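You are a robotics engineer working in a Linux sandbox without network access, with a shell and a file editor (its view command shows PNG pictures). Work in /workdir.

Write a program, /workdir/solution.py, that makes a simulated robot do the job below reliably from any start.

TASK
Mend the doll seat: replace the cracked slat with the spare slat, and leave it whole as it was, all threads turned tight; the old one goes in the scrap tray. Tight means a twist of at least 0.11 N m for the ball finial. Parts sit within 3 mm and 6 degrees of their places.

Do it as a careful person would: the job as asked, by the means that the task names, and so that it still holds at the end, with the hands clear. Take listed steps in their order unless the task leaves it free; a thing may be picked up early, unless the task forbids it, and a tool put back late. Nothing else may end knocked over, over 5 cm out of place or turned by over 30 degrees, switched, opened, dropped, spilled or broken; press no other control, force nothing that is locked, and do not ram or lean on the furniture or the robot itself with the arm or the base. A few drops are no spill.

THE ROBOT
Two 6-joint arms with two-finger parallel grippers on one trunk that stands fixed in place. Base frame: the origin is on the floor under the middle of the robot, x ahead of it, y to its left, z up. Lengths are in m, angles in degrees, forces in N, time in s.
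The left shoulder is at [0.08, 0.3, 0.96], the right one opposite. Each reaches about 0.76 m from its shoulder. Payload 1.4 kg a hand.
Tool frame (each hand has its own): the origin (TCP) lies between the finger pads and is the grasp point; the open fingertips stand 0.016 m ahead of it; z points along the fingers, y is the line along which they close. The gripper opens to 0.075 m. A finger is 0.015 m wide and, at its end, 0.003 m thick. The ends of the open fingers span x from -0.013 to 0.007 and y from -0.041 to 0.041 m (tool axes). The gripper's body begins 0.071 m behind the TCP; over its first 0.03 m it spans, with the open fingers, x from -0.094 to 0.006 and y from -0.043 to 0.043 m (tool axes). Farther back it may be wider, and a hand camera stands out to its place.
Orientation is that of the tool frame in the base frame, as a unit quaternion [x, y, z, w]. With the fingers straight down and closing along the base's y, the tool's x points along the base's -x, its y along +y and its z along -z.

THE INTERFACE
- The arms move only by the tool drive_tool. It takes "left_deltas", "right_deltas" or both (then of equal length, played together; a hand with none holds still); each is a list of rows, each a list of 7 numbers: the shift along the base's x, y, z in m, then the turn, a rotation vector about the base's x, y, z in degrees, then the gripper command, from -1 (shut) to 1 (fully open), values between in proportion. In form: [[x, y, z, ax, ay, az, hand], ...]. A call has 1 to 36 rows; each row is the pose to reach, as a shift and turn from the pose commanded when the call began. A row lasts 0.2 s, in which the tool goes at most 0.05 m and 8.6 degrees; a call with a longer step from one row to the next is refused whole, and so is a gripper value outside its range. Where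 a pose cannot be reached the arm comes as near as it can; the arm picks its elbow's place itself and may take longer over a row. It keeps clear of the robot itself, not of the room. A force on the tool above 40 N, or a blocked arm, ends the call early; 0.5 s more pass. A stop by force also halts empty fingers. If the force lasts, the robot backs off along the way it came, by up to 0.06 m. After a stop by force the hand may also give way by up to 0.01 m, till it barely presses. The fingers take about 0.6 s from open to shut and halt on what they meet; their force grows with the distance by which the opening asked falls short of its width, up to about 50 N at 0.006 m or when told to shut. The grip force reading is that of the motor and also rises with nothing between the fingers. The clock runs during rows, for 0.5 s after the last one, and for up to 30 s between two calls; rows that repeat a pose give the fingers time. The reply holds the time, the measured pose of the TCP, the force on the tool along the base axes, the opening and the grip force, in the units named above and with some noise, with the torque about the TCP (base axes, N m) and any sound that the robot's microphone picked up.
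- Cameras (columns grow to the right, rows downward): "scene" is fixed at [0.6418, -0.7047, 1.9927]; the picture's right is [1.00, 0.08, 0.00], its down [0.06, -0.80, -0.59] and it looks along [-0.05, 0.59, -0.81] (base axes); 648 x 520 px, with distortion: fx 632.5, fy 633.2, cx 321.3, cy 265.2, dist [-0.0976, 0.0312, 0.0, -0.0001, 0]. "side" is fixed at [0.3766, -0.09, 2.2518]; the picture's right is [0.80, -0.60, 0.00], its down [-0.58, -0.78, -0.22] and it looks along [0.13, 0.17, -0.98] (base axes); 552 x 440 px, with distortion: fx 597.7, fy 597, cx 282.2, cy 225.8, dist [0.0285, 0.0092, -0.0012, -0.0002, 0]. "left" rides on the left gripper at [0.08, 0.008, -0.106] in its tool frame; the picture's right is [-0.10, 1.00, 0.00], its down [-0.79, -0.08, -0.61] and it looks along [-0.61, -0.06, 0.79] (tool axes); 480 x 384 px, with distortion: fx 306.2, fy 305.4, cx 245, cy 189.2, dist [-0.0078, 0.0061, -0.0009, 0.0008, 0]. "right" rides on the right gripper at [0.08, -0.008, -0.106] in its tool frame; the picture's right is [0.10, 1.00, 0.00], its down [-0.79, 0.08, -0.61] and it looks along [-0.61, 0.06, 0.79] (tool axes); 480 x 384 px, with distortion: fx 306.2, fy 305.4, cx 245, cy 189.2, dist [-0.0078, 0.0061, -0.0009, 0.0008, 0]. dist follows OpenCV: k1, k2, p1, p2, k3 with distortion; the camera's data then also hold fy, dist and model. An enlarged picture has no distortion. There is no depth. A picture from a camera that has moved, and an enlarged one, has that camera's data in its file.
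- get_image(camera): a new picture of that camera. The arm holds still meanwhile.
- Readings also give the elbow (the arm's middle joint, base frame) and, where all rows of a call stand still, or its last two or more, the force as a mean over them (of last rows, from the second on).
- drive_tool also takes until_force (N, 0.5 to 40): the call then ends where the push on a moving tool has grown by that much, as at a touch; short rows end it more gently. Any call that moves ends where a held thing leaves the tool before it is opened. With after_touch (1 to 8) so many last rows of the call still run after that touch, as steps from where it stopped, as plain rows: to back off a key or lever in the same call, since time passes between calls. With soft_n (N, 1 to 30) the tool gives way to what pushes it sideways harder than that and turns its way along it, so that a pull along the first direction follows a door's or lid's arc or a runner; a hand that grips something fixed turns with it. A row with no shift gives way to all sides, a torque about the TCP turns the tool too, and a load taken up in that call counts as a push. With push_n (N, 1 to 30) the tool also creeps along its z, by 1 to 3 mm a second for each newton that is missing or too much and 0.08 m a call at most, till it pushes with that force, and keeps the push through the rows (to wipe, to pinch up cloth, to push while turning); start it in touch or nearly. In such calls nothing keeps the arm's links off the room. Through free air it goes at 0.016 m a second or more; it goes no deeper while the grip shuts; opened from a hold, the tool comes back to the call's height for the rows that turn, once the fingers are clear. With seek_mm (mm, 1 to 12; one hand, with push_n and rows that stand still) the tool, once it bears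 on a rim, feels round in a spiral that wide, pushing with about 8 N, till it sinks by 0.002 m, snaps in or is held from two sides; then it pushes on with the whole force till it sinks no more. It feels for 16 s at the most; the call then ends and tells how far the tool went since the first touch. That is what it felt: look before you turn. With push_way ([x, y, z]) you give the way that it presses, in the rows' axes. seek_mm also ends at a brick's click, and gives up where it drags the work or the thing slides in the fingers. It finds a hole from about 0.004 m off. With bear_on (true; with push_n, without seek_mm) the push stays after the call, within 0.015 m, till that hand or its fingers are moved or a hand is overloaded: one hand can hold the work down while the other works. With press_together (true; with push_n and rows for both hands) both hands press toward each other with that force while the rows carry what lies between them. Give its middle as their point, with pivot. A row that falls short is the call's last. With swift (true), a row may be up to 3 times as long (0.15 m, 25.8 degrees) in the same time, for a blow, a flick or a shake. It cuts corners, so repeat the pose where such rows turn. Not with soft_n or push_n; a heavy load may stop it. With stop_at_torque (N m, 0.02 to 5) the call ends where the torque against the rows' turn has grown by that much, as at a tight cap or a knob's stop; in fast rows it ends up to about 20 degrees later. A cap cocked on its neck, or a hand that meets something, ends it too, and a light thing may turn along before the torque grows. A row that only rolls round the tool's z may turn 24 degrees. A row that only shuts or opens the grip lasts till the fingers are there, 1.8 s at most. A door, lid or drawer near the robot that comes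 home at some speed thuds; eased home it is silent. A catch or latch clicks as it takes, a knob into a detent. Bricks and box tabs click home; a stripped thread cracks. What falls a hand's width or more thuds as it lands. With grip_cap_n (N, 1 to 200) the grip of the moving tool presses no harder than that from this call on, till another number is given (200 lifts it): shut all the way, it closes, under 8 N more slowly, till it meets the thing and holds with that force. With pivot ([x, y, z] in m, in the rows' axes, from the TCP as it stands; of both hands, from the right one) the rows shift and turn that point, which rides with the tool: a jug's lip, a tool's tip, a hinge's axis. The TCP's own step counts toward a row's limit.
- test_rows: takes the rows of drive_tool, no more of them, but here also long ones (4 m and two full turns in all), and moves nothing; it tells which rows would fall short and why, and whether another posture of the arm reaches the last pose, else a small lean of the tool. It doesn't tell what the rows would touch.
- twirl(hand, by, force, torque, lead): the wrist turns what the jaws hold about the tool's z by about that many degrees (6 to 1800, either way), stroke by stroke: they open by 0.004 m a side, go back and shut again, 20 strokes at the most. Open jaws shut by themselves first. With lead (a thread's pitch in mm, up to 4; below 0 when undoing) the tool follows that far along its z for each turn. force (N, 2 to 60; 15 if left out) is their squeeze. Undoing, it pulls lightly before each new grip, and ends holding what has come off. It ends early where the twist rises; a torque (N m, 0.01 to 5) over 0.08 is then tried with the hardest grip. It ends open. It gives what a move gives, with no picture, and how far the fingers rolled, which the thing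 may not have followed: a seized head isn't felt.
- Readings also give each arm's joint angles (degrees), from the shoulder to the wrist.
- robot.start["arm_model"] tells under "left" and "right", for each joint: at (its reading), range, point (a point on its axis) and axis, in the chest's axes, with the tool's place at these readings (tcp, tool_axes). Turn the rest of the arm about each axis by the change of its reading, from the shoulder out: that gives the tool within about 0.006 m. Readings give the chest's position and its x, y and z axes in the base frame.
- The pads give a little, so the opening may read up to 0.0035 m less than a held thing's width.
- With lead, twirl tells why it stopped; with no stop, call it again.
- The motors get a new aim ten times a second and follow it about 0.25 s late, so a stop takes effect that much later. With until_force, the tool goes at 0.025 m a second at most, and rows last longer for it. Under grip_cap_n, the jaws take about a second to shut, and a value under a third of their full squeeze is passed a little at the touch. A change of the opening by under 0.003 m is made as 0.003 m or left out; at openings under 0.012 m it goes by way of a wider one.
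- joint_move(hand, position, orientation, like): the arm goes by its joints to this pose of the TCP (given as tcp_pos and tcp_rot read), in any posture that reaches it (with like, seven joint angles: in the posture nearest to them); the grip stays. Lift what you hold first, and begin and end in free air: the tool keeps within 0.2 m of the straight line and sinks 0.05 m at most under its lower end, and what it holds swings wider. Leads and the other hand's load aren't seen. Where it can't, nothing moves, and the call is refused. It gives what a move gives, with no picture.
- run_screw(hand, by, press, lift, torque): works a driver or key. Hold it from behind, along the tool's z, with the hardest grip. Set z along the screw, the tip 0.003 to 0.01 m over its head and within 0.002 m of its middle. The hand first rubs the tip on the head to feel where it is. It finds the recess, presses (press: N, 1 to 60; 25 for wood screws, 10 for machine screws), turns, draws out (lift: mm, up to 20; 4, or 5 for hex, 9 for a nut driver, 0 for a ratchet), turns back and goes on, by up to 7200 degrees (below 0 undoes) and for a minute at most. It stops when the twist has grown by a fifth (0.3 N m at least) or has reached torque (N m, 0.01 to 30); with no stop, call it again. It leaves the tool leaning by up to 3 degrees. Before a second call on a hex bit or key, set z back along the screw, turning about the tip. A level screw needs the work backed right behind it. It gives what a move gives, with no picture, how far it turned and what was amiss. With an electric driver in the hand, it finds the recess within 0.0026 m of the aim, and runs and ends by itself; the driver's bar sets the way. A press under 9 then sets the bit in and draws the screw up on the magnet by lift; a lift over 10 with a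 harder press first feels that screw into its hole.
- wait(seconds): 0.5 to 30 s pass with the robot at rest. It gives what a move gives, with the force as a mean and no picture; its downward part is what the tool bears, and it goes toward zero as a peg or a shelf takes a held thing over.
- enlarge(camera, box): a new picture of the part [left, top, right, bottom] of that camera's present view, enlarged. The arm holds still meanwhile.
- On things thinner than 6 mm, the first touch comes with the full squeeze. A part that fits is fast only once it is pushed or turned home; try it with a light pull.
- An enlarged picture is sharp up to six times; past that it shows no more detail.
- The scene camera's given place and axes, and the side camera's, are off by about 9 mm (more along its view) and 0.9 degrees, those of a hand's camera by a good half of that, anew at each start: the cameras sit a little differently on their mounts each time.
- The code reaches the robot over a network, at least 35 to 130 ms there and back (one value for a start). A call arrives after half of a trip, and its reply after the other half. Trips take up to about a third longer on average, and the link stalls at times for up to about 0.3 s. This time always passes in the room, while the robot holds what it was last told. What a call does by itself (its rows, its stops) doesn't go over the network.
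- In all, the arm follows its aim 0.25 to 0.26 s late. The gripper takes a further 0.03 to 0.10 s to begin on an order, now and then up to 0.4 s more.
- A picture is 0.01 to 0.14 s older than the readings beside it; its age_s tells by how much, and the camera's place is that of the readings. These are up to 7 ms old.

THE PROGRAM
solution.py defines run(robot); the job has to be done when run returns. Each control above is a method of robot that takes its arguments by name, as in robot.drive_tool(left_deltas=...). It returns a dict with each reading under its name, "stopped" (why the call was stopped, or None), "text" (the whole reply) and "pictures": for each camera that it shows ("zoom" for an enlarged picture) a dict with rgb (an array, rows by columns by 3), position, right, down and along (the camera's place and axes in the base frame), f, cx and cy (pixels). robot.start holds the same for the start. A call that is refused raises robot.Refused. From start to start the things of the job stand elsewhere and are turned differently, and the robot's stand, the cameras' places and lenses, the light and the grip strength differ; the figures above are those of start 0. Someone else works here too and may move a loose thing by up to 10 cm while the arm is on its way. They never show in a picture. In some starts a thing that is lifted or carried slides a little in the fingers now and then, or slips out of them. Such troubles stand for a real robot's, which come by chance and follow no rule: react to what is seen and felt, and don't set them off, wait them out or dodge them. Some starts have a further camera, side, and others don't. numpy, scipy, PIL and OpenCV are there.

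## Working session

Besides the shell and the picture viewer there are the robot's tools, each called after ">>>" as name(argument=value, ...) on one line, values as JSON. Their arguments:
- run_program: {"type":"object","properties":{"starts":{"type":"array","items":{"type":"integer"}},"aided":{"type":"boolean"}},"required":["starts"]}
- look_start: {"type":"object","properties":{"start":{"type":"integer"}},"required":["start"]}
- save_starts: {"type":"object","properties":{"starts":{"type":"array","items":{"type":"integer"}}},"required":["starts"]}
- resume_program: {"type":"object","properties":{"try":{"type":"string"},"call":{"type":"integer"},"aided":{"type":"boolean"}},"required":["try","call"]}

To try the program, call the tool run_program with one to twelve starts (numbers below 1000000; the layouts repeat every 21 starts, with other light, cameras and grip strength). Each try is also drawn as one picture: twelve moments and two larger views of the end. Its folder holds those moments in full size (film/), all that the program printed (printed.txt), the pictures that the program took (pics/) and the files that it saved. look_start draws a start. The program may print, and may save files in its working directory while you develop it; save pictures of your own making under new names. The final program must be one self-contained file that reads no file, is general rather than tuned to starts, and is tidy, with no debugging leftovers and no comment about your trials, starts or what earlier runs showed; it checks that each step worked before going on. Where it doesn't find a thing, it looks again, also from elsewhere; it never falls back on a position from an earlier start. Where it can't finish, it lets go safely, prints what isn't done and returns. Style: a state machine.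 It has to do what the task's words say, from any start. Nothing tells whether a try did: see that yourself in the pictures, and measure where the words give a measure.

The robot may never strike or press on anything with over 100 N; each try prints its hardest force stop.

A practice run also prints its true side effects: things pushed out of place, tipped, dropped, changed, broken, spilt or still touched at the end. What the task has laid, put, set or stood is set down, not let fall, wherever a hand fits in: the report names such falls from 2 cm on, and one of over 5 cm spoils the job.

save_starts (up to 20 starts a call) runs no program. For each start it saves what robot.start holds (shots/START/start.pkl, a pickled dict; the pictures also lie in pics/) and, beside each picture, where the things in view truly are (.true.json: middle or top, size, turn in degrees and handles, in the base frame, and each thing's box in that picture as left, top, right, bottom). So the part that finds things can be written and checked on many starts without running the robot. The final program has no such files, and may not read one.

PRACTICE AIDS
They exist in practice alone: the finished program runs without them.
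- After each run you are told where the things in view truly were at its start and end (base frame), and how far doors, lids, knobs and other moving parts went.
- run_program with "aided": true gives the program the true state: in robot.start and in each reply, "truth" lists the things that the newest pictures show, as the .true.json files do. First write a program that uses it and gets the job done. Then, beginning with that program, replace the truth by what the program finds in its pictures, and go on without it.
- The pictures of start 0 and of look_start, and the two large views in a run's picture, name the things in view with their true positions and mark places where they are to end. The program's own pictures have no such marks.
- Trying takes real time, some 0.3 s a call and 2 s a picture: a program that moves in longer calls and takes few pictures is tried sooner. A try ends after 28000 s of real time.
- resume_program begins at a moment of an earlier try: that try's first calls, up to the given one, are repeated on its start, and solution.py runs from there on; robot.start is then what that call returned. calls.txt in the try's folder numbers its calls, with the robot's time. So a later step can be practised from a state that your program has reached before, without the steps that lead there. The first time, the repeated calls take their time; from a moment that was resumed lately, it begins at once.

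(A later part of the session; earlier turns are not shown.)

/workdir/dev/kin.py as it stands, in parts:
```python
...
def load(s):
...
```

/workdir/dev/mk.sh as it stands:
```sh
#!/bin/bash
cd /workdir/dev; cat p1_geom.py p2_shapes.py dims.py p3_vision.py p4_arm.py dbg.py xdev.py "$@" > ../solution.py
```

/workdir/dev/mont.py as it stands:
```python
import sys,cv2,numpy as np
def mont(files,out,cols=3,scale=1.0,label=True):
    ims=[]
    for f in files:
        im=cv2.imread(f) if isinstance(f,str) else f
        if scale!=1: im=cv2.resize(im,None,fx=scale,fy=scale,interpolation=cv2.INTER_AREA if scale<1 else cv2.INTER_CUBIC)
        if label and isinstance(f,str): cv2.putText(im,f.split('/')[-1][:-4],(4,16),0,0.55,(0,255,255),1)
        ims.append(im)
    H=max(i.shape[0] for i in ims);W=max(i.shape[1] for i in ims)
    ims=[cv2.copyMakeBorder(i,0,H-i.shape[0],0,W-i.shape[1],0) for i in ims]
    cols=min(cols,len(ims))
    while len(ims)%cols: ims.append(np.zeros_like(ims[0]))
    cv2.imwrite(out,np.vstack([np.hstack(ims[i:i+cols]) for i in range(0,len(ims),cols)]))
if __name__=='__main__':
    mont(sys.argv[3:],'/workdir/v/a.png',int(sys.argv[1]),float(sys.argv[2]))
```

```bash
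cd /workdir; cat dev/p3_vision.py dev/p4_arm.py
```

```text
# ---------------------------------------------------------------- pictures and pose fitting

class Body:
    """A frame, with or without a shape, whose pose in its parent is known up to sigma."""

    def __init__(self, local, shape=(), parent=None, sigma=None):
        self.shape = shape
        self.place(local, parent, sigma)

    def place(self, local, parent=None, sigma=None):
        self.local, self.expected, self.parent, self.sigma = local, local, parent, sigma

    @property
    def world(self):
        return self.local if self.parent is None else self.parent.world @ self.local

    def lineage(self):
        return [self] + (self.parent.lineage() if self.parent else [])


def ramp(values, low, high):
    return np.clip((values - low) / (high - low), 0, 1)


def chroma(rgb):
    logs = np.log(rgb + 8)
    return np.stack([logs[..., 1] - logs[..., 0], logs[..., 1] - logs[..., 2]], -1)


class View:
    """One picture without its distortion, its material maps and the camera that took it."""

    def __init__(self, picture, camera, neutral=None, screens=()):
        self.camera, self.screens = camera, list(screens)
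        self.focal = np.array([picture["f"], picture.get("fy", picture["f"])])
        self.middle = np.array([picture["cx"], picture["cy"]]) - 0.5
        self.rgb = np.asarray(picture["rgb"], np.float32)
        self.size = np.array(self.rgb.shape[1::-1])
        if "dist" in picture:
            matrix = np.diag([*self.focal, 1.0])
            matrix[:2, 2] = self.middle
            maps = cv2.initUndistortRectifyMap(matrix, np.array(picture["dist"], float), None, matrix,
                                               tuple(self.size), cv2.CV_32FC1)
            self.rgb = cv2.remap(self.rgb, *maps, cv2.INTER_CUBIC, borderMode=cv2.BORDER_REPLICATE).clip(0, 255)
        smooth = cv2.GaussianBlur(self.rgb, (0, 0), 0.9)
        colour = chroma(smooth)
        self.neutral = self.table_colour(smooth, colour) if neutral is None else neutral
        a, b = np.moveaxis(colour - self.neutral, -1, 0)
        lit = ramp(smooth[..., 1], 14, 26)
        self.maps = {GREEN: ramp(a - 0.1 * b, 0.02, 0.08) * ramp(b, 0.0, 0.1) * lit,
                     WOOD: ramp(b - 0.6 * a, 0.13, 0.27) * ramp(a - 0.1 * b, 0.03, -0.03)
                     * ramp(a + 0.35 * b, -0.3, -0.2) * lit,
                     RED: ramp(a + 0.35 * b, -0.2, -0.35) * lit}
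        plain = 1 - np.maximum.reduce(list(self.maps.values()))
        self.maps[IVORY] = plain * ramp(smooth[..., 1], 50, 80)
        self.maps[STEEL] = plain

    @staticmethod
    def table_colour(rgb, colour):
        """The commonest chroma among the fairly bright, greyish pixels."""
        grey = (rgb.max(2) < 245) & (rgb[..., 1] > 0.6 * np.percentile(rgb[..., 1], 70))
        grey &= (np.abs(colour[..., 0] + 0.07) < 0.13) & (np.abs(colour[..., 1] - 0.08) < 0.16)
        if grey.sum() < 100:
            return np.array([-0.07, 0.08])
        samples = colour[grey][::5]
        mode = np.median(samples, 0)
        for _ in range(5):
            weights = np.exp(-((samples - mode) ** 2).sum(1) / (2 * 0.025 ** 2)) + 1e-9
            mode = weights @ samples / weights.sum()
        return mode

    def project(self, points):
        local = carry(inverse(self.camera.world), points)
        return local[..., :2] / np.maximum(local[..., 2:], 1e-3) * self.focal + self.middle

    def rays(self, pixels):
        local = np.c_[(np.atleast_2d(pixels) - self.middle) / self.focal, np.ones(len(np.atleast_2d(pixels)))]
        return local / np.linalg.norm(local, axis=1, keepdims=True) @ self.camera.world[:3, :3].T

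    def contains(self, pixels, border=0):
        return ((pixels >= border) & (pixels <= self.size - 1 - border)).all(-1)

    def cast(self, bodies, pixels):
        """Distance, material and normal of what these pixels should show."""
        rays = self.rays(pixels)
        reach, material, normal = np.full(len(rays), np.inf), np.zeros(len(rays), int), np.zeros((len(rays), 3))
        for body in list(bodies) + self.screens:
            frame = body.world
            origin, local = carry(inverse(frame), self.camera.world[:3, 3]), rays @ frame[:3, :3]
            for solid in body.shape:
                distance, face = solid.hit(origin, local)
                nearer = distance < reach
                reach[nearer], material[nearer] = distance[nearer], solid.material
                normal[nearer] = face[nearer] @ frame[:3, :3].T
        return reach, material, normal


def read_image(image, pixels):
    return cv2.remap(image, pixels.astype(np.float32), None, cv2.INTER_LINEAR, borderMode=cv2.BORDER_REPLICATE)


class Outline:
    """Points on those edges of one body that a view should show, and where it does show them."""

    SPACING = 5.0
    STEP = 0.5

    def __init__(self, view, body, bodies, creases):
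        self.view, self.body = view, body
        frame, eye = body.world, view.camera.world[:3, 3]
        edges = np.concatenate([solid.edges for solid in body.shape])
        sight = carry(inverse(frame), eye) - edges[:, 0]
        facing = np.einsum("ij,ikj->ik", sight, edges[:, 2:]) > 0
        sharp = np.einsum("ij,ij->i", edges[:, 2], edges[:, 3]) < 0.8
        depth = carry(inverse(view.camera.world) @ frame, edges[:, :2])[..., 2]
        edges = edges[((facing.sum(1) == 1) | (facing.all(1) & sharp)) & (depth.min(1) > 0.02)]
        ends = view.project(carry(frame, edges[:, :2]))
        lengths = np.linalg.norm(ends[:, 1] - ends[:, 0], axis=1) + 1e-9
        walked = np.cumsum(lengths)
        marks = np.arange(self.SPACING / 2, lengths.sum(), self.SPACING)
        index = np.searchsorted(walked, marks)
        part = 1 - (walked[index] - marks) / lengths[index]
        points = edges[index, 0] + part[:, None] * (edges[index, 1] - edges[index, 0])
        pixels = view.project(carry(frame, points))
        keep = view.contains(pixels, 4)
        index, points, pixels = index[keep], points[keep], pixels[keep]
        self.count = 0
        if not len(points):
            return
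        along = (ends[index, 1] - ends[index, 0]) / lengths[index, None]
        across = along[:, ::-1] * [-1, 1]
        sides = np.concatenate([pixels + k * across for k in (-0.2, 0.2, -2.0, 2.0, -4.0, 4.0)])
        reach, material, normal = view.cast(bodies, sides)
        reach, material, normal = reach.reshape(6, -1), material.reshape(6, -1), normal.reshape(6, -1, 3)
        distance = np.linalg.norm(carry(frame, points) - eye, axis=1)
        keep = (np.abs(reach[:2].min(0) - distance) < 1.5 * MM + 2 * distance / view.focal[0])
        keep &= (material != HAND).all(0) & (material[2] == material[0]) & (material[3] == material[1])
        border = material[0] != material[1]
        bend = np.einsum("ij,ij->i", normal[2], normal[3]) < 0.8
        even = np.einsum("kij,kij->ki", normal[:2], normal[2:4]).min(0) > 0.9
        keep &= border | (creases & bend & even)
        self.points, self.pixels, self.across = points[keep], pixels[keep], across[keep]
        self.materials, self.border, self.count = material[:2, keep], border[keep], int(keep.sum())

    def search(self, reach):
        """Score every place within reach pixels across each edge point."""
        view, pad = self.view, int(2 / self.STEP)
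        places = np.arange(-np.ceil(reach) - 2, np.ceil(reach) + 2 + self.STEP / 2, self.STEP)
        line = self.pixels[:, None] + places[:, None] * self.across[:, None]
        along = (self.across[:, ::-1] * [-1, 1])[:, None]

        def profile(image):
            return sum(read_image(image, line + k * along) for k in (-1.6, 0, 1.6)) / 3

        rgb = profile(view.rgb)
        change = (rgb[:, pad + 1:1 - pad] - rgb[:, pad - 1:-1 - pad]) + 0.5 * (
            rgb[:, pad + 2:2 - pad] - rgb[:, pad - 2:-2 - pad])
        level = (rgb[:, :-2 * pad] + rgb[:, 2 * pad:]).mean(2) / 2 + 15
        grey = change.mean(2, keepdims=True)
        contrast = np.sqrt(grey[..., 0] ** 2 + 2 * ((change - grey) ** 2).mean(2))
        left, right = contrast[:, :-2], contrast[:, 2:]
        centre = contrast[:, 1:-1]
        peak = (centre >= left) & (centre > right)
        nudge = np.where(peak, (left - right) / (2 * np.minimum(left + right - 2 * centre, -1e-6)), 0)
        self.places = places[pad + 1:-pad - 1] + nudge * self.STEP
        strength = centre / level[:, 1:-1]
        fit = np.ones_like(strength)
        maps = {material: profile(view.maps[material]) for material in set(self.materials.ravel()) - {UNKNOWN}}
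        for side, part in enumerate((slice(1, -2 * pad - 1), slice(2 * pad + 1, -1))):
            mine, other = self.materials[side], self.materials[1 - side]
            for material, shown in maps.items():
                fit[mine == material] *= 0.04 + 0.96 * shown[mine == material][:, part]
                if material in (GREEN, WOOD, RED):
                    rows = (mine == UNKNOWN) & (other == material)
                    fit[rows] *= 1 - 0.96 * shown[rows][:, part]
        self.scores = peak * fit * strength ** 2 / (strength ** 2 + 0.1 ** 2) * view.contains(line[:, pad + 1:-pad - 1], 1)

    def pull(self, blur):
        """How far each point is from the edge it most likely belongs to, and how sure that is."""
        now = ((self.view.project(carry(self.body.world, self.points)) - self.pixels) * self.across).sum(1)
        misses = self.places - now[:, None]
        weights = self.scores * np.exp(-0.5 * (misses / blur) ** 2)
        total = weights.sum(1)
        return (weights * misses).sum(1) / (total + 1e-9), total / (total + 0.15)

    def slopes(self, free):
        """Change of each point's place across its edge with each free pose."""
        camera = self.view.camera.world
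        world = carry(self.body.world, self.points)
        local = carry(inverse(camera), world)
        scaled = self.across * self.view.focal / local[:, 2:]
        push = np.c_[scaled, -(scaled * local[:, :2]).sum(1) / local[:, 2]] @ camera[:3, :3].T
        result = np.zeros((self.count, 6 * len(free)))
        for sign, chain in ((1, self.body.lineage()), (-1, self.view.camera.lineage())):
            for body in chain:
                if body in free:
                    frame, at = body.world, 6 * free.index(body)
                    result[:, at:at + 3] += sign * push @ frame[:3, :3]
                    result[:, at + 3:at + 6] += sign * np.cross(world - frame[:3, 3], push) @ frame[:3, :3]
        return result


class Fit:
    """Moves every body and camera that has a sigma until the modelled edges lie on the pictured ones."""

    def __init__(self, views, bodies, blur=8.0):
        self.views, self.bodies = views, bodies
        chains = [b for start in list(bodies) + [v.camera for v in views] for b in start.lineage()]
        self.free = [b for b in dict.fromkeys(chains) if b.sigma is not None]
        while blur > 1.0:
            self.round(blur)
            blur *= 0.55
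        self.round(0.8)

    def round(self, blur):
        outlines = [Outline(view, body, self.bodies, blur < 1.7) for view in self.views for body in self.bodies]
        self.outlines = [outline for outline in outlines if outline.count]
        for outline in self.outlines:
            outline.search(2.5 * blur + 1)
        for share in (1.0, 0.85, 0.7, 0.7):
            self.step(blur * share)

    def step(self, blur):
        trust = np.concatenate([body.sigma ** -2.0 for body in self.free])
        drift = np.concatenate([gap(np.eye(4), inverse(body.expected) @ body.local) for body in self.free])
        matrix, vector = np.diag(trust), -trust * drift
        for outline in self.outlines:
            miss, sure = outline.pull(blur)
            slopes = outline.slopes(self.free)
            weights = sure * np.where(outline.border, 1.0, 0.5) / (0.5 + blur) ** 2
            matrix += slopes.T @ (slopes * weights[:, None])
            vector += slopes.T @ (weights * miss)
        self.covariance = np.linalg.inv(matrix)
        for body, change in zip(self.free, (self.covariance @ vector).reshape(-1, 6)):
            body.local = body.local @ moved(np.eye(4), change)

    def support(self, body, view=None):
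        """Share of the body's expected border points that lie on an edge, and their number."""
        found = [outline.pull(1.0)[1][outline.border] > 0.5 for outline in self.outlines
                 if outline.body is body and view in (None, outline.view)]
        found = np.concatenate(found) if found else np.zeros(0)
        return found.sum() / max(len(found), 1), int(found.sum())


# ---------------------------------------------------------------- the arms

JOINTS = [0, 1, 3, 4, 5, 6]
FULL_OPENING = 0.075
FINGERTIP = np.array([0.0062, 0.0015, 0.0155])


class Trouble(Exception):
    """A step did not work out."""


class Chain:
    """An arm's kinematics, from the model that the robot gives."""

    def __init__(self, start, side):
        model, chest = start["arm_model"][side], np.array(start["chest position"])
        self.zero = np.radians(model["at"])[JOINTS]
        self.limits = np.radians(model["range"])[JOINTS]
        self.points = np.array(model["point"])[JOINTS] + chest
        axes = np.array(model["axis"])[JOINTS]
        self.axes = axes / np.linalg.norm(axes, axis=1, keepdims=True)
        self.tip = pose(np.array(model["tcp"]) + chest,
                        Rotation.from_matrix(np.array(model["tool_axes"]).T).as_matrix())

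    def forward(self, angles):
        """The tool's pose and its Jacobian."""
        frame, axes, points = np.eye(4), [], []
        for axis, point, angle in zip(self.axes, self.points, angles - self.zero):
            axes.append(frame[:3, :3] @ axis)
            points.append(carry(frame, point))
            spin = rotation(axis * angle)
            frame = frame @ pose(point - spin @ point, spin)
        frame = frame @ self.tip
        return frame, np.vstack([np.cross(axes, frame[:3, 3] - np.array(points)).T, np.transpose(axes)])

    def solve(self, goal, seed=None):
        """Joint angles for a tool pose, or None."""
        if seed is None:
            seed = self.zero.copy()
            out = goal[:3, 3] - self.points[0]
            swing = np.arctan2(out[1], out[0])
            seed[0] = swing * self.axes[0, 2]
            seed[5] = wrap(heading(goal) + 180 - swing / DEG) * DEG * np.sign(self.axes[5, 2])
        angles = seed.copy()
        for _ in range(30):
            frame, jacobian = self.forward(angles)
            miss = gap(frame, goal)
            if np.linalg.norm(miss) < 1e-6:
                return angles
            step = np.linalg.solve(jacobian.T @ jacobian + 1e-6 * np.eye(6), jacobian.T @ miss)
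            angles = angles + step * min(1, 0.4 / np.abs(step).max())
        return None

    def room(self, angles):
        """Degrees left to the nearest joint limit."""
        if angles is None:
            return -90.0
        return np.minimum(angles - self.limits[:, 0], self.limits[:, 1] - angles).min() / DEG


class Link:
    """The robot and its latest readings."""

    def __init__(self, robot):
        self.robot, self.readings = robot, robot.start

    def call(self, name, **arguments):
        reply = getattr(self.robot, name)(**arguments)
        if "left_tcp_pos" in reply:
            self.readings = reply
        return reply

    def picture(self, camera, box=None):
        if box is None:
            return self.robot.get_image(camera=camera)["pictures"][camera]
        return self.robot.enlarge(camera=camera, box=[int(round(v)) for v in box])["pictures"]["zoom"]


class Arm:
    """Moves one hand by its true pose: allows for the joints' friction and for what its camera saw of their error."""

    def __init__(self, link, side):
        self.link, self.side = link, side
        self.chain = Chain(link.robot.start, side)
        self.error = np.zeros(6)
        self.lag = np.array([[0.5, 1.15, 0.85, 1.15, 1.0, 0.85], [-0.5, -1.7, -1.2, -1.1, -1.0, -0.85]]) * DEG
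        self.aim = self.motors()
        self.grip = 1.0
        picture = link.robot.start["pictures"][side]
        self.mount = inverse(self.chain.forward(self.aim)[0]) @ camera_pose(picture)
        self.neutral = None

    def reading(self, name):
        return self.link.readings[f"{self.side}_{name}"]

    @property
    def opening(self):
        return self.reading("opening")

    def motors(self):
        """The motors' angles, refined by the finer reading of the tool's pose."""
        angles = np.radians(self.reading("joint angles"))[JOINTS]
        frame, jacobian = self.chain.forward(angles)
        read = pose(self.reading("tcp_pos"), Rotation.from_quat(self.reading("tcp_rot")).as_matrix())
        trust = np.repeat([1 / 1e-4, 1 / 6e-4], 3)
        system = np.vstack([jacobian * trust[:, None], np.eye(6) / 5e-4])
        return angles + np.linalg.lstsq(system, np.r_[gap(frame, read) * trust, np.zeros(6)], rcond=None)[0]

    @property
    def tool(self):
        return self.chain.forward(self.motors() + self.error)[0]

    def believe(self, tool):
        """Take this as the tool's true pose now."""
        motors = self.motors()
        angles = self.chain.solve(tool, motors + self.error)
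        if angles is not None:
            self.error = angles - motors

    def angles_for(self, tool, seed=None):
        angles = self.chain.solve(tool, None if seed is None else seed + self.error)
        return None if angles is None else angles - self.error

    def room(self, tool):
        return self.chain.room(self.angles_for(tool))

    def send(self, aims, **options):
        """Play a list of motor aims, split into rows and calls that the robot accepts."""
        aims = [np.clip(aim, self.chain.limits[:, 0] + 0.2 * DEG, self.chain.limits[:, 1] - 0.2 * DEG) for aim in aims]
        rows, last = [], self.aim
        for aim in aims:
            step = gap(self.chain.forward(last)[0], self.chain.forward(aim)[0])
            count = int(max(np.linalg.norm(step[:3]) / 0.04, np.linalg.norm(step[3:]) / (7.8 * DEG))) + 1
            rows += [last + (aim - last) * (i + 1) / count for i in range(count)]
            last = aim
        while rows:
            batch, rows = rows[:36], rows[36:]
            begin = self.chain.forward(self.aim)[0]
            steps = [gap(begin, self.chain.forward(aim)[0]) for aim in batch]
            deltas = [[*map(float, step[:3]), *map(float, step[3:] / DEG), float(self.grip)] for step in steps]
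            reply = self.link.call("drive_tool", **{f"{self.side}_deltas": deltas}, **options)
            self.aim = batch[-1]
            if reply["stopped"]:
                self.aim = self.motors()
                return reply["stopped"]
        return None

    def follow(self, path, rest=1, learn=True, **options):
        """Take the motors through these angles, each aimed ahead by its friction."""
        last, ahead = self.motors(), self.aim - self.motors()
        way, run, aims = np.zeros(6), np.zeros(6), []
        mark = last.copy()
        for index, angles in enumerate(path):
            coming = path[min(index + 2, len(path) - 1)] - mark
            now = np.where(np.abs(coming) > 0.12 * DEG, np.sign(coming), way)
            run = np.where(now == way, run, 0) + np.abs(angles - last)
            way = now
            mark = np.where(way * (angles - mark) > 0, angles, mark)
            ahead = np.where(way > 0, self.lag[0], np.where(way < 0, self.lag[1], ahead))
            if not aims and np.abs(last + ahead - self.aim).max() > 0.5 * DEG:
                aims.append(0.2 * self.aim + 0.8 * (last + ahead))
            aims.append(np.where(way == 0, self.aim, angles + ahead))
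            last = angles
        stopped = self.send(aims + aims[-1:] * rest, **options)
        if learn and not stopped:
            seen = self.aim - self.motors()
            for row, sign in enumerate((1, -1)):
                usable = (way == sign) & (run > 0.6 * DEG) & (np.abs(seen - self.lag[row]) < 1.5 * DEG)
                self.lag[row, usable] += 0.35 * (seen - self.lag[row])[usable]
        return stopped

    def plan(self, goals, speed, turn_speed=35.0):
        """Motor angles, one set for each row, along straight lines through these tool poses."""
        angles, frame, path = self.motors(), self.tool, []
        for goal in goals:
            step = gap(frame, goal)
            seconds = max(np.linalg.norm(step[:3]) / speed, np.linalg.norm(step[3:]) / DEG / turn_speed)
            count = max(1, int(np.ceil(seconds / 0.2)))
            parts = list(np.arange(1, count + 1) / count)
            if count > 2 and goal is goals[-1]:
                parts.insert(-1, 1 - 0.3 / count)
            for part in parts:
                angles = self.angles_for(moved(frame, step * part), angles)
                if self.chain.room(angles) < -1.0:
                    raise Trouble(f"the {self.side} arm cannot reach {moved(frame, step * part)[:3, 3].round(3)}")
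                path.append(angles)
            frame = goal
        return path

    def move(self, *goals, speed=0.1, **options):
        stopped = self.follow(self.plan(goals, speed), **options)
        if stopped:
            raise Trouble(f"the {self.side} arm was stopped: {stopped}")

    def set_opening(self, width, **options):
        self.grip = float(np.clip(2 * width / FULL_OPENING - 1, -1, 1))
        self.send([self.aim] * 2, **options)

    def close(self, force):
        self.grip = -1.0
        self.send([self.aim] * 3, grip_cap_n=float(force))
        return self.opening

    def view(self, box=None, tool=None):
        """A picture from the hand's camera, hung on a body that stands for the tool."""
        picture = self.link.picture(self.side, box)
        if tool is None:
            tool = Body(self.tool, sigma=spread(4, 4, 4, 2, 2, 2))
        screens = [Body(shift(y=s * self.opening / 2), FINGERS[s], tool) for s in (-1, 1)]
        screens.append(Body(np.eye(4), PALM, tool))
        return View(picture, Body(self.mount, parent=tool), None if box is None else self.neutral, screens)

    def calibrate(self):
        """Find where the camera sits on the hand from the two open fingertips; tells whether both were clear."""
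        view = self.view()
        tool, rays = view.camera.parent.world, []
        half = self.opening / 2 + FINGERTIP[1]
        for side in (-1, 1):
            tip = find_tip(view, view.project(carry(tool, [FINGERTIP[0], side * half, FINGERTIP[2]])))
            if tip is None:
                return False
            rays.append(view.rays(tip)[0] @ tool[:3, :3])
        reach = np.linalg.lstsq(np.c_[-rays[0], rays[1]], [0, 2 * half, 0], rcond=None)[0]
        place = FINGERTIP * [1, 0, 1] - (reach[0] * rays[0] + reach[1] * rays[1]) / 2
        if np.linalg.norm(place - self.mount[:3, 3]) > 0.02:
            return False
        self.mount[:3, 3], self.neutral = place, view.neutral
        return True


def camera_pose(picture):
    axes = np.c_[picture["right"], picture["down"], picture["along"]]
    return pose(picture["position"], Rotation.from_matrix(axes).as_matrix())


def find_tip(view, near, reach=36):
    """The top of the dark finger that enters a window of the picture from below."""
    u, v = np.round(near).astype(int) - reach
    window = cv2.resize(view.rgb[v:v + 2 * reach, u:u + 2 * reach].max(2), None, fx=4, fy=4,
                        interpolation=cv2.INTER_CUBIC)
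    dark, bright = np.percentile(window[-20:], 8), np.median(window[:60])
    labels = cv2.connectedComponents((window < (dark + bright) / 2).astype(np.uint8))[1]
    counts = np.bincount(labels[-1])[1:]
    if bright < 1.5 * dark or not counts.any():
        return None
    rows, columns = np.nonzero(labels == counts.argmax() + 1)
    top = rows.min()
    if top < 8:
        return None
    return np.array([(columns[rows < top + 5].mean() + 0.5) / 4 - 0.5 + u, top / 4 - 0.5 + v])
```

```bash
cd /workdir; cat dev/dbg.py dev/xdev.py dev/e6.py; cat runs/010_start8/printed.txt | cut -c1-260; ls runs/010_start8
```

```text
def draw(fit,view,scale=2,maps=False):
    im=view.rgb
    if maps: im=np.dstack([view.maps[RED]+view.maps[WOOD],view.maps[GREEN]+view.maps[WOOD]*.6,view.maps[IVORY]*.6])*255
    im=cv2.resize(im.clip(0,255).astype(np.uint8)[...,::-1],None,fx=scale,fy=scale,interpolation=cv2.INTER_CUBIC)
    for o in (fit.outlines if fit else []):
        if o.view is not view: continue
        P=(view.project(carry(o.body.world,o.points))+.5)*scale-.5;m,s=o.pull(1.0)
        for p,k,b in zip(P,s,o.border):
            cv2.circle(im,tuple((p*8).round().astype(int)),8,((0,255,0) if b else (255,255,0)) if k>.5 else (0,0,255),-1,cv2.LINE_AA,3)
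    if view.screens:
        g=np.stack(np.meshgrid(np.arange(0,view.size[0],3),np.arange(0,view.size[1],3)),-1)
        m=(view.cast([],g.reshape(-1,2))[1]==HAND).reshape(g.shape[:2]).astype(np.uint8)
        for c in cv2.findContours(m,cv2.RETR_LIST,cv2.CHAIN_APPROX_NONE)[0]: cv2.polylines(im,[(c*3*scale).astype(np.int32)],True,(255,0,255),1)
    return im
import pickle
np.set_printoptions(precision=2,suppress=True,linewidth=200)
def rep(tag,a):
    T=a.tool;r=a.link.readings
    print(tag,'t',r['time_s'],a.side,(T[:3,3]*1e3).round(1),'F',a.reading('force'),'M',a.reading('moment'),'op',a.opening,a.reading('grasp_force'))
def mmdeg(e): return np.r_[e[:3]*1e3,e[3:]/DEG].round(2)
def truth(link,*names,cam='scene'):
    r=link.robot.get_image(camera=cam)
    for t in r['truth']:
        if t['name'] in names: print('      truth',t['name'],t['centre'],t['yaw'],t['tilt'])
def keep(name,arm,box=None):
    p=arm.link.picture(arm.side,box)
    pickle.dump(dict(pic=dict(p),tool=arm.tool,mount=arm.mount,opening=arm.opening,neutral=arm.neutral,read={k:v for k,v in arm.link.readings.items() if k not in('pictures','text')}),open(name+'.pkl','wb'))
    cv2.imwrite(name+'.png',p['rgb'][...,::-1])
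def szoom(link,name,P,half=54,cam='scene'):
    p=link.robot.get_image(camera=cam)['pictures'][cam] if 'scene' not in link.robot.start['pictures'] else link.robot.start['pictures'][cam]
    L=carry(inverse(camera_pose(p)),P);u,v=L[:2]/L[2]*p['f']+[p['cx'],p['cy']];h,w=p['rgb'].shape[:2];hv=half*h/w
    u=np.clip(u,half,w-half);v=np.clip(v,hv,h-hv);z=link.picture(cam,[u-half,v-hv,u+half,v+hv])
    pickle.dump(dict(pic=dict(z)),open(name+'.pkl','wb'));cv2.imwrite(name+'.png',z['rgb'][...,::-1])
def run(robot):
    link=Link(robot);L=Arm(link,'left');R=Arm(link,'right');S=shapes(D)
    t=[t for t in robot.start['truth'] if t['name']=='top rail'][0]
    ch=Body(on_table(*t['centre'][:2],t['yaw']),S['frame'])
    sl=[Body(shift(z=0.064+0.034*i),S['slat'],ch) for i in range(3)];rail=Body(shift(z=0.166),S['rail'],ch)
    fin=[Body(shift(s*0.072,0,0.180),S['fin'],ch) for s in(-1,1)]
    B=[ch,*sl,rail,*fin]
    def look(a,name=None,blur=8):
        ch.place(ch.world,None,spread(10,10,.1,.1,.1,5));v=a.view();f=Fit([v],B,blur);a.believe(v.camera.parent.world)
        print('look',a.side,'err',(a.error/DEG).round(2),'chair',(ch.world[:2,3]*1e3).round(1),round(heading(ch.world),1),f.support(ch))
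        if name: cv2.imwrite(name+'.png',draw(f,v,1.3))
    L.move(shift(0.33,0.3,0.97)@fingers_down(0),shift(0.38,0.45,0.85)@fingers_down(30));print(L.calibrate(),L.mount[:3,3]*1e3)
    L.move(shift(0.33,0.3,0.97)@fingers_down(0))
    C=ch.world;az=lambda P,y0:np.degrees(np.arctan2(P[1]-y0,P[0]-.06))
    P=carry(C,[0,-.075,.064]);T=shift(*P)@fingers_down(az(P,-.3),35)
    R.move(shift(0.4,-.25,.9)@fingers_down(10,20),shift(*(P+[0.1,-.1,.06]))@fingers_down(az(P,-.3),10));print(R.calibrate(),R.mount[:3,3]*1e3)
    R.move(shift(z=.07)@T@shift(z=-.04));look(R,'r0',14);R.close(20)
    P=carry(ch.world,[0,-.085,.064]);T=shift(*P)@fingers_down(az(P,-.3),35)@shift(-.005,0,-.016)
    R.move(shift(z=.01)@T);rep('above',R);R.move(shift(z=-.015)@T,speed=.02,learn=False);rep('press',R)
    link.call('wait',seconds=1);rep('press',R)
    ball=lambda:carry(fin[0].world,[0,0,.019]);a0=az(ball(),.3)
    G=lambda yaw,dz=0:shift(*(ball()+[0,0,dz]))@fingers_down(a0+yaw)@shift(0.001,0,-.008)
    L.set_opening(.04);L.move(G(-80,.04));look(L,'l0',14)
    for k in range(9):
        L.move(G(-80,0),speed=.05);look(L,f'm{k}',5);print(' centre',mmdeg(gap(L.tool,G(-80))))
        L.close(30);rep('grip',L)
        for y in(-60,0,80):
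            L.move(G(y,.0005),learn=False);rep(f'  {y}',L)
        truth(link,'ball finial','doll seat frame')
        T=L.tool;L.move(shift(z=.006)@T,speed=.02,learn=False);rep('pull',L)
        v=L.view();fin[0].place(fin[0].local,ch,spread(1,1,5,3,3,.1));f=Fit([v],B,5);print('fin',fin[0].local[:3,3]*1e3);cv2.imwrite(f'n{k}.png',draw(f,v,1.3))
        truth(link,'ball finial','doll seat frame');szoom(link,f'z{k}',ball())
        if fin[0].local[2,3]>.1885: break
        L.move(T,speed=.02,learn=False);L.set_opening(.034)
        L.move(G(0),G(-80))
True [  79.21    4.92 -107.22]
True [ 75.9   -9.   -95.65]
look right err [ 0.06  0.39 -0.54  0.74  0.15 -0.14] chair [380.1 105. ] -8.4 (np.float64(0.9115646258503401), 134)
above t 23.1 right [365.   14.8 808.8] F [0.7, 1.4, 3.1] M [-0.05, 0.19, 0.02] op 0.0002 0.1
press t 25.5 right [370.8  27.2 799.3] F [-0.5, -1.4, 9.3] M [-0.21, -0.01, 0.01] op 0.0002 0.0
press t 27.1 right [371.6  28.1 799.3] F [-0.1, -2.2, 9.0] M [-0.15, 0.06, 0.0] op 0.0002 0.1
look left err [ 0.28 -1.03  0.7  -0.79  0.42 -0.09] chair [380.  107.8] -6.9 (np.float64(0.5666666666666667), 51)
look left err [ 0.38 -1.07  0.68 -0.76  0.55 -0.08] chair [380.3 108.7] -6.7 (np.float64(0.5040650406504065), 62)
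 centre [ 0.3   1.11 -0.35 -0.08 -0.02  0.32]
grip t 37.8 left [308.9 116.8 925.5] F [-1.6, -0.3, 4.5] M [0.01, -0.02, 0.03] op 0.0227 27.2
  -60 t 39.0 left [308.5 117.2 925.9] F [-7.3, 5.6, -3.4] M [0.0, -0.1, -0.17] op 0.0227 27.3
  0 t 40.7 left [309.  117.2 926. ] F [-5.5, 6.1, -2.6] M [0.0, 0.04, -0.18] op 0.0227 28.0
  80 t 42.9 left [310.1 119.8 924.3] F [4.5, -4.2, 3.2] M [-0.22, -0.1, 0.35] op 0.0227 27.9
      truth doll seat frame [0.372, 0.046, 0.815] -9.0 0
      truth ball finial [0.31, 0.116, 0.916] -23.0 0
      truth ball finial [0.452, 0.093, 0.916] -9.0 0
pull t 44.5 left [297.6 125.7 924.6] F [10.4, -6.2, -5.7] M [-0.05, -0.17, 0.21] op 0.0229 28.7
fin [-71.97  -0.1  179.73]
      truth doll seat frame [0.363, 0.053, 0.815] -8.0 0
      truth ball finial [0.3, 0.122, 0.916] -22.0 0
      truth ball finial [0.442, 0.102, 0.916] -8.0 0
look left err [ 3.21 -4.66  4.82 -5.3   4.73  1.5 ] chair [384. 113.] -7.6 (np.float64(0.6666666666666666), 36)
 centre [ 40.25  -5.57 -11.65  -2.89   3.09  48.79]
grip t 51.5 left [273.  127.7 938.6] F [4.5, -2.9, 1.5] M [-0.01, -0.15, 0.0] op 0.0 40.7
  -60 t 52.4 left [272.2 126.8 938.6] F [3.8, -3.3, 0.7] M [-0.05, -0.12, 0.01] op 0.0 40.1
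  0 t 53.3 left [270.8 125.8 938.2] F [6.8, -5.4, 1.4] M [-0.02, -0.11, -0.01] op 0.0 40.3
Traceback (most recent call last):
  File "solution.py", line 738, in run
    L.move(G(y,.0005),learn=False);rep(f'  {y}',L)
    ~~~~~~^^^^^^^^^^^^^^^^^^^^^^^^
  File "solution.py", line 618, in move
    stopped = self.follow(self.plan(goals, speed), **options)
                          ~~~~~~~~~^^^^^^^^^^^^^^
  File "solution.py", line 612, in plan
    raise Trouble(f"the {self.side} arm cannot reach {moved(frame, step * part)[:3, 3].round(3)}")
<run_path>.Trouble: the left arm cannot reach [0.27 0.13 0.94]
calls.txt
film
film.png
l0.png
m0.png
m1.png
n0.png
pics
printed.txt
r0.png
solution.py
z0.pkl
z0.png
```

```bash
cd /workdir; cat runs/010_start8/calls.txt | cut -c1-220; cd dev; python3 mont.py 3 0.8 ../runs/010_start8/{r0,l0,m0,n0,z0,m1}.png
```

```text
1 4.5 s drive_tool
2 4.6 s get_image
3 7.9 s drive_tool
4 11.9 s drive_tool
5 12.1 s get_image
6 14.9 s drive_tool
7 15.1 s get_image
8 20.9 s drive_tool
9 23.1 s drive_tool
10 25.5 s drive_tool
11 27.1 s wait
12 28.4 s drive_tool
13 33.0 s drive_tool
14 33.2 s get_image
15 35.6 s drive_tool
16 35.8 s get_image
17 37.8 s drive_tool
18 39.0 s drive_tool
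19 40.7 s drive_tool
20 42.9 s drive_tool
21 43.1 s get_image
22 44.5 s drive_tool
23 44.6 s get_image
24 44.9 s get_image
25 45.0 s enlarge
26 45.9 s drive_tool
27 47.1 s drive_tool
28 48.0 s drive_tool
29 48.9 s drive_tool
30 49.0 s get_image
31 51.5 s drive_tool
32 52.4 s drive_tool
33 53.3 s drive_tool
```

View /workdir/v/a.png

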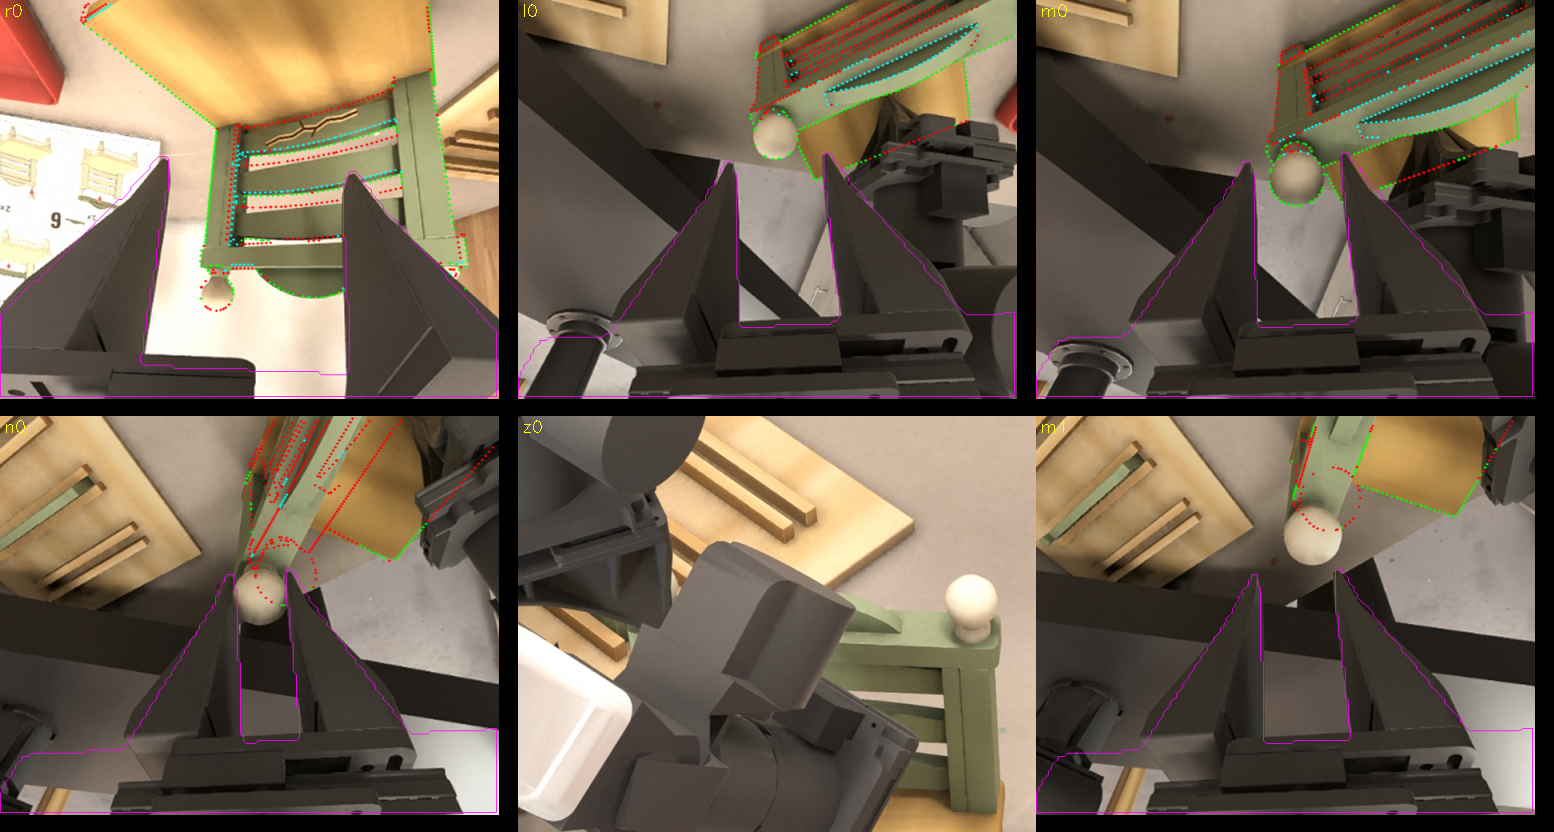

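```bash
cd /workdir/dev; cat > e7.py <<'E'
def run(robot):
    print(robot.start.keys())
    print(robot.start['text'])
    r=robot.test_rows(left_deltas=[[0,0,0,0,0,8*i,-1] for i in range(1,12)]);print(r['text'])
    r=robot.drive_tool(left_deltas=[[0,0,0,0,0,7*i,-1] for i in range(1,6)]);print(r['text']);print(r.keys())
E
./mk.sh e7.py
```

```text
(no output)
```

>>> resume_program(try="010_start8", call=19, aided=true)

```text
start 8: the program ran to its end; ended at 42 s after 2 calls; force stops 0; side effects: dc chair is still touched; dc finial0 is still touched; picture: runs/011_start8/film.png
truly, at the start (base frame, m): doll seat frame middle [0.371, 0.044, 0.815], turned -8.0 degrees; spare slat middle [0.217, 0.318, 0.746], turned -47.0 degrees; back slat middle [0.379, 0.103, 0.835], turned -8.0 degrees; back slat middle [0.379, 0.103, 0.869], turned -8.0 degrees; top rail middle [0.379, 0.103, 0.903], turned -8.0 degrees; ball finial middle [0.308, 0.113, 0.916], turned -8.0 degrees; ball finial middle [0.451, 0.092, 0.916], turned -8.0 degrees; cracked slat middle [0.379, 0.103, 0.801], turned -8.0 degrees; scrap top [0.601, -0.12, 0.724], turned -50.0 degrees; slat stand middle [0.239, 0.339, 0.73], turned -47.0 degrees; scrap tray middle [0.601, -0.12, 0.737], turned -50.0 degrees
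truly, at the end (base frame, m): doll seat frame middle [0.372, 0.046, 0.815], turned -9.0 degrees; spare slat middle [0.217, 0.318, 0.746], turned -47.0 degrees; back slat middle [0.381, 0.104, 0.835], turned -9.0 degrees; back slat middle [0.38, 0.104, 0.869], turned -9.0 degrees; top rail middle [0.381, 0.104, 0.903], turned -9.0 degrees; ball finial middle [0.309, 0.115, 0.916], turned -6.0 degrees; ball finial middle [0.452, 0.093, 0.916], turned -9.0 degrees; cracked slat middle [0.381, 0.104, 0.801], turned -9.0 degrees; scrap top [0.601, -0.12, 0.724], turned -50.0 degrees; scrap tray middle [0.601, -0.12, 0.737], turned -50.0 degrees; slat stand middle [0.239, 0.339, 0.73], turned -47.0 degrees; doll seat leaflet middle [0.822, 0.017, 0.853], turned -55.0 degrees
res', 'arm_model'])
time_s: 40.7
left_tcp_pos: [0.3088, 0.1179, 0.9232]
left_tcp_rot: [0.819, 0.573, -0.009, -0.019]
left_force: [-5.7, 5.0, -3.0]
left_moment: [0.04, 0.04, -0.19]
left_opening: 0.0227
left_grasp_force: 27.2
left_joint angles: [43.4, 14.6, 0.0, 101.2, 66.6, 89.4, -66.7]
left_elbow: [0.1232, 0.2411, 1.2152]
left hand out of reach, approached as far as the arm can: row 5 (row 5: the arm would meet the other arm; short by 0.0 m and 7.0 degrees)
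right_tcp_pos: [0.3725, 0.0299, 0.801]
right_tcp_rot: [-0.369, 0.867, 0.135, 0.308]
right_force: [-0.9, -1.8, 9.3]
right_moment: [-0.19, 0.03, 0.01]
right_opening: 0.0
right_grasp_force: 0.0
right_joint angles: [46.4, 30.2, 0.0, 116.9, -6.5, 89.7, 0.4]
right_elbow: [0.1651, -0.1892, 1.188]
left joints allow a turn about the tool's z of: [50.0, 0.0]
chest position: [-0.0001, 0.0001, 0.96]
chest axes: [[1.0, 0.0, 0.0001], [0.0, 1.0, 0.0], [-0.0001, 0.0, 1.0]]
left hand would fall short: row 1, 2, 3, 4, 5, 6, 7, 8, 9, 10, 11 (row 1: the arm would meet the other arm; short by 0.0 m and 8.0 degrees; another posture of the arm reaches the last pose)
time_s: 41.6
left_tcp_pos: [0.3089, 0.1179, 0.9232]
left_tcp_rot: [0.818, 0.575, -0.009, -0.019]
left_force: [-6.0, 5.2, -2.2]
left_moment: [0.02, 0.07, -0.14]
left_opening: 0.0227
left_grasp_force: 27.1
left_joint angles: [43.4, 14.6, 0.0, 101.1, 66.6, 89.4, -66.4]
left_elbow: [0.123, 0.24, 1.2151]
left hand out of reach, approached as far as the arm can: row 1 (row 1: the arm would meet the other arm; short by 0.0 m and 7.0 degrees)
right_tcp_pos: [0.3725, 0.0299, 0.8009]
right_tcp_rot: [-0.369, 0.867, 0.135, 0.308]
right_force: [-1.2, -3.0, 10.0]
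right_moment: [-0.16, 0.09, 0.05]
right_opening: 0.0
right_grasp_force: 0.0
right_joint angles: [46.4, 30.2, 0.0, 116.9, -6.5, 89.7, 0.4]
right_elbow: [0.1651, -0.1892, 1.188]
left joints allow a turn about the tool's z of: [50.0, 0.0]
chest position: [-0.0001, 0.0001, 0.96]
chest axes: [[1.0, 0.0, 0.0001], [0.0, 1.0, 0.0001], [-0.0001, -0.0001, 1.0]]
dict_keys(['stopped', 'text', 'time_s', 'left_tcp_pos', 'left_tcp_rot', 'left_force', 'left_moment', 'left_opening', 'left_grasp_force', 'left_joint angles', 'left_elbow', 'left hand out of reach, approached as far as the arm can', 'right_tcp_pos', 'right_tcp_rot', 'right_force', 'right_moment', 'right_opening', 'right_grasp_force', 'right_joint angles', 'right_elbow', "left joints allow a turn about the tool's z of", 'chest position', 'chest axes', 'truth', 'pictures'])
```

```bash
cd /workdir/dev; cat kin.py | head -30; cat vt.py; cat mont.py; python3 - <<'E'
import pickle,json,glob
s=pickle.load(open('../shots/0/start.pkl','rb'))
print(s.keys()); print({k:(v if k!='rgb' else v.shape) for k,v in s['pictures']['scene'].items()})
print(open(glob.glob('../shots/0/pics/*scene*.true.json')[0]).read()[:1500])
E
```

```text
import numpy as np, pickle, json
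from scipy.spatial.transform import Rotation as Rot
np.set_printoptions(precision=4,suppress=True,linewidth=200)
J=[0,1,3,4,5,6]
def rotv(v):
    a=np.linalg.norm(v)
    if a<1e-12: return np.eye(3)
    k=np.array([[0,-v[2],v[1]],[v[2],0,-v[0]],[-v[1],v[0],0]])/a
    return np.eye(3)+np.sin(a)*k+(1-np.cos(a))*k@k
class Kin:
    def __init__(s,start,h):
        m=start['arm_model'][h]; c=np.array(start['chest position'])
        s.q0=np.radians(m['at'])[J]; s.rng=np.radians(m['range'])[J]; s.pt=np.array(m['point'])[J]+c; s.ax=np.array(m['axis'])[J]
        s.ax/=np.linalg.norm(s.ax,axis=1)[:,None]
        s.tcp=np.array(m['tcp'])+c; s.R=Rot.from_matrix(np.array(m['tool_axes']).T).as_matrix()
    def fk(s,q):
        R=np.eye(3);t=np.zeros(3);A=[];P=[]
        for i in range(6):
            A.append(R@s.ax[i]);P.append(R@s.pt[i]+t)
            Ri=rotv(s.ax[i]*(q[i]-s.q0[i])); t=t+R@(s.pt[i]-Ri@s.pt[i]); R=R@Ri
        p=R@s.tcp+t;A=np.array(A);P=np.array(P)
        return p,R@s.R,np.vstack([np.cross(A,p-P).T,A.T])
    def ik(s,p,R,q=None):
        q=s.q0.copy() if q is None else q.copy()
        for i in range(60):
            p0,R0,Jm=s.fk(q)
            e=np.r_[p-p0,Rot.from_matrix(R@R0.T).as_rotvec()]
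            if np.linalg.norm(e)<1e-6: return q,True
            d=np.linalg.solve(Jm.T@Jm+1e-6*np.eye(6),Jm.T@e); q+=d*min(1,0.3/np.abs(d).max())
        return q,False
import pickle,glob,time,sys
for f in ['p1_geom','p2_shapes','dims','p3_vision','dbg']: exec(open(f'/workdir/dev/{f}.py').read())
from mont import mont
np.set_printoptions(precision=3,suppress=True,linewidth=200)
def mount(h):
    s=1 if h=='left' else -1
    z=np.array([-0.609,-0.0597*s,0.791]);x=np.array([-0.0977*s,0.9952,0]);z/=np.linalg.norm(z);x-=z*(x@z);x/=np.linalg.norm(x)
    return pose((0.0797,0.0079*s,-0.106),np.c_[x,np.cross(z,x),z])
def toolpose(d,h): return pose(d[h+'_tcp_pos'],Rotation.from_quat(d[h+'_tcp_rot']).as_matrix())
def handview(f,h,mnt=None,tool=None,neutral=None):
    Dd=pickle.load(open(f,'rb'));d=Dd['read']
    tool=tool or Body(toolpose(d,h),sigma=spread(8,8,8,3,3,3))
    cam=Body(mount(h) if mnt is None else mnt,parent=tool)
    scr=[Body(shift(y=s*d[h+'_opening']/2),FINGERS[s],tool) for s in(-1,1)]+[Body(np.eye(4),PALM,tool)]
    return View(Dd['pic'],cam,neutral,scr),Dd
def fixedview(p,neutral=None):
    return View(p,Body(pose(p['position'],Rotation.from_matrix(np.c_[p['right'],p['down'],p['along']]).as_matrix()),sigma=spread(6,6,9,.6,.6,.6)),neutral)
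def tipcal(v,opening,h):
    g=v.rgb.mean(2);w=opening/2+0.0015;tool=v.camera.parent.world;R=[]
    for s in(-1,1):
        u,vv=v.project(carry(tool,[0.0062,s*w,0.0155])).round().astype(int);r=32
        win=cv2.resize(g[vv-r:vv+r,u-r:u+r],None,fx=4,fy=4,interpolation=cv2.INTER_CUBIC)
        lo=np.percentile(win[-20:],8);hi=np.median(win[:60]);m=(win<(lo+hi)/2).astype(np.uint8);n,lab=cv2.connectedComponents(m)
        b=np.bincount(lab[-1],minlength=n);b[0]=0;ys,xs=np.nonzero(lab==b.argmax());t=ys.min()
        R.append(v.rays([(xs[ys<t+5].mean()+.5)/4-.5+u-r,t/4-.5+vv-r])[0]@tool[:3,:3])
    t=np.linalg.lstsq(np.c_[-R[0],R[1]],[0,2*w,0],rcond=None)[0]
    M=mount(h);M[:3,3]=np.array([0.0062,0,0.0155])-(t[0]*R[0]+t[1]*R[1])/2;return M
def chair(S,T,sig=None,parts=5):
    c=Body(T,S['frame'],sigma=sig)
    B=[c]+[Body(shift(z=0.064+0.034*i),S['slat'],c) for i in range(min(parts,3))]
    if parts>3:B+=[Body(shift(z=0.166),S['rail'],c)]
    if parts>4:B+=[Body(shift(s*0.072,0,0.180),S['fin'],c) for s in(-1,1)]
    return B
import sys,cv2,numpy as np
def mont(files,out,cols=3,scale=1.0,label=True):
    ims=[]
    for f in files:
        im=cv2.imread(f) if isinstance(f,str) else f
        if scale!=1: im=cv2.resize(im,None,fx=scale,fy=scale,interpolation=cv2.INTER_AREA if scale<1 else cv2.INTER_CUBIC)
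        if label and isinstance(f,str): cv2.putText(im,f.split('/')[-1][:-4],(4,16),0,0.55,(0,255,255),1)
        ims.append(im)
    H=max(i.shape[0] for i in ims);W=max(i.shape[1] for i in ims)
    ims=[cv2.copyMakeBorder(i,0,H-i.shape[0],0,W-i.shape[1],0) for i in ims]
    cols=min(cols,len(ims))
    while len(ims)%cols: ims.append(np.zeros_like(ims[0]))
    cv2.imwrite(out,np.vstack([np.hstack(ims[i:i+cols]) for i in range(0,len(ims),cols)]))
if __name__=='__main__':
    mont(sys.argv[3:],'/workdir/v/a.png',int(sys.argv[1]),float(sys.argv[2]))
dict_keys(['stopped', 'text', 'time_s', 'left_tcp_pos', 'left_tcp_rot', 'left_force', 'left_moment', 'left_opening', 'left_grasp_force', 'left_joint angles', 'left_elbow', 'right_tcp_pos', 'right_tcp_rot', 'right_force', 'right_moment', 'right_opening', 'right_grasp_force', 'right_joint angles', 'right_elbow', 'chest position', 'chest axes', 'pictures', 'arm_model'])
{'position': array([ 0.6418, -0.7047,  1.9927]), 'right': array([0.997 , 0.0777, 0.    ]), 'down': array([ 0.0626, -0.8034, -0.5922]), 'along': array([-0.046 ,  0.5904, -0.8058]), 'f': 632.5, 'cx': 321.3, 'cy': 265.2, 'fy': 633.2, 'dist': array([-0.0976,  0.0312,  0.    , -0.0001,  0.    ]), 'model': 'radial', 'age_s': 0.118, 'rgb': (520, 648, 3)}
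{"time_s": 0.0, "things": [{"name": "doll seat frame", "centre": [0.509, 0.222, 0.815], "size": [0.164, 0.144, 0.189], "yaw": 30.0, "tilt": 0, "foot_top_z": [0.72, 0.909], "box": [256, 192, 343, 291]}, {"name": "spare slat", "centre": [0.203, 0.344, 0.746], "size": [0.131, 0.008, 0.034], "yaw": -63.0, "tilt": 0, "foot_top_z": [0.729, 0.763], "box": [180, 186, 198, 231]}, {"name": "back slat", "centre": [0.479, 0.273, 0.835], "size": [0.131, 0.008, 0.034], "yaw": 30.0, "tilt": 0, "foot_top_z": [0.818, 0.852], "box": [268, 201, 313, 225]}, {"name": "back slat", "centre": [0.479, 0.273, 0.869], "size": [0.131, 0.008, 0.034], "yaw": 30.0, "tilt": 0, "foot_top_z": [0.852, 0.886], "box": [268, 195, 313, 216]}, {"name": "top rail", "centre": [0.479, 0.273, 0.903], "size": [0.168, 0.022, 0.032], "yaw": 30.0, "tilt": 0, "foot_top_z": [0.886, 0.919], "box": [254, 183, 323, 214]}, {"name": "ball finial", "centre": [0.417, 0.237, 0.916], "size": [0.024, 0.023, 0.031], "yaw": 30.0, "tilt": 0, "foot_top_z": [0.9, 0.931], "box": [254, 194, 264, 208]}, {"name": "ball finial", "centre": [0.542, 0.309, 0.916], "size": [0.024, 0.023, 0.031], "yaw": 30.0, "tilt": 0, "foot_top_z": [0.9, 0.931], "box": [312, 175, 322, 188]}, {"name": "cracked slat", "centre": [0.479, 0.273, 0.801], "size": [0.131, 0.008, 0.034], "yaw": 30.0, "tilt": 0, "foot_top_z": [0.784, 0.818], "box": [269, 210, 313, 234]}, {"name": "scrap", "top": [0.683, -0.094, 0.724], "size": [0.194, 0.144], "yaw": -41.0}, {"name": "slat s
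```

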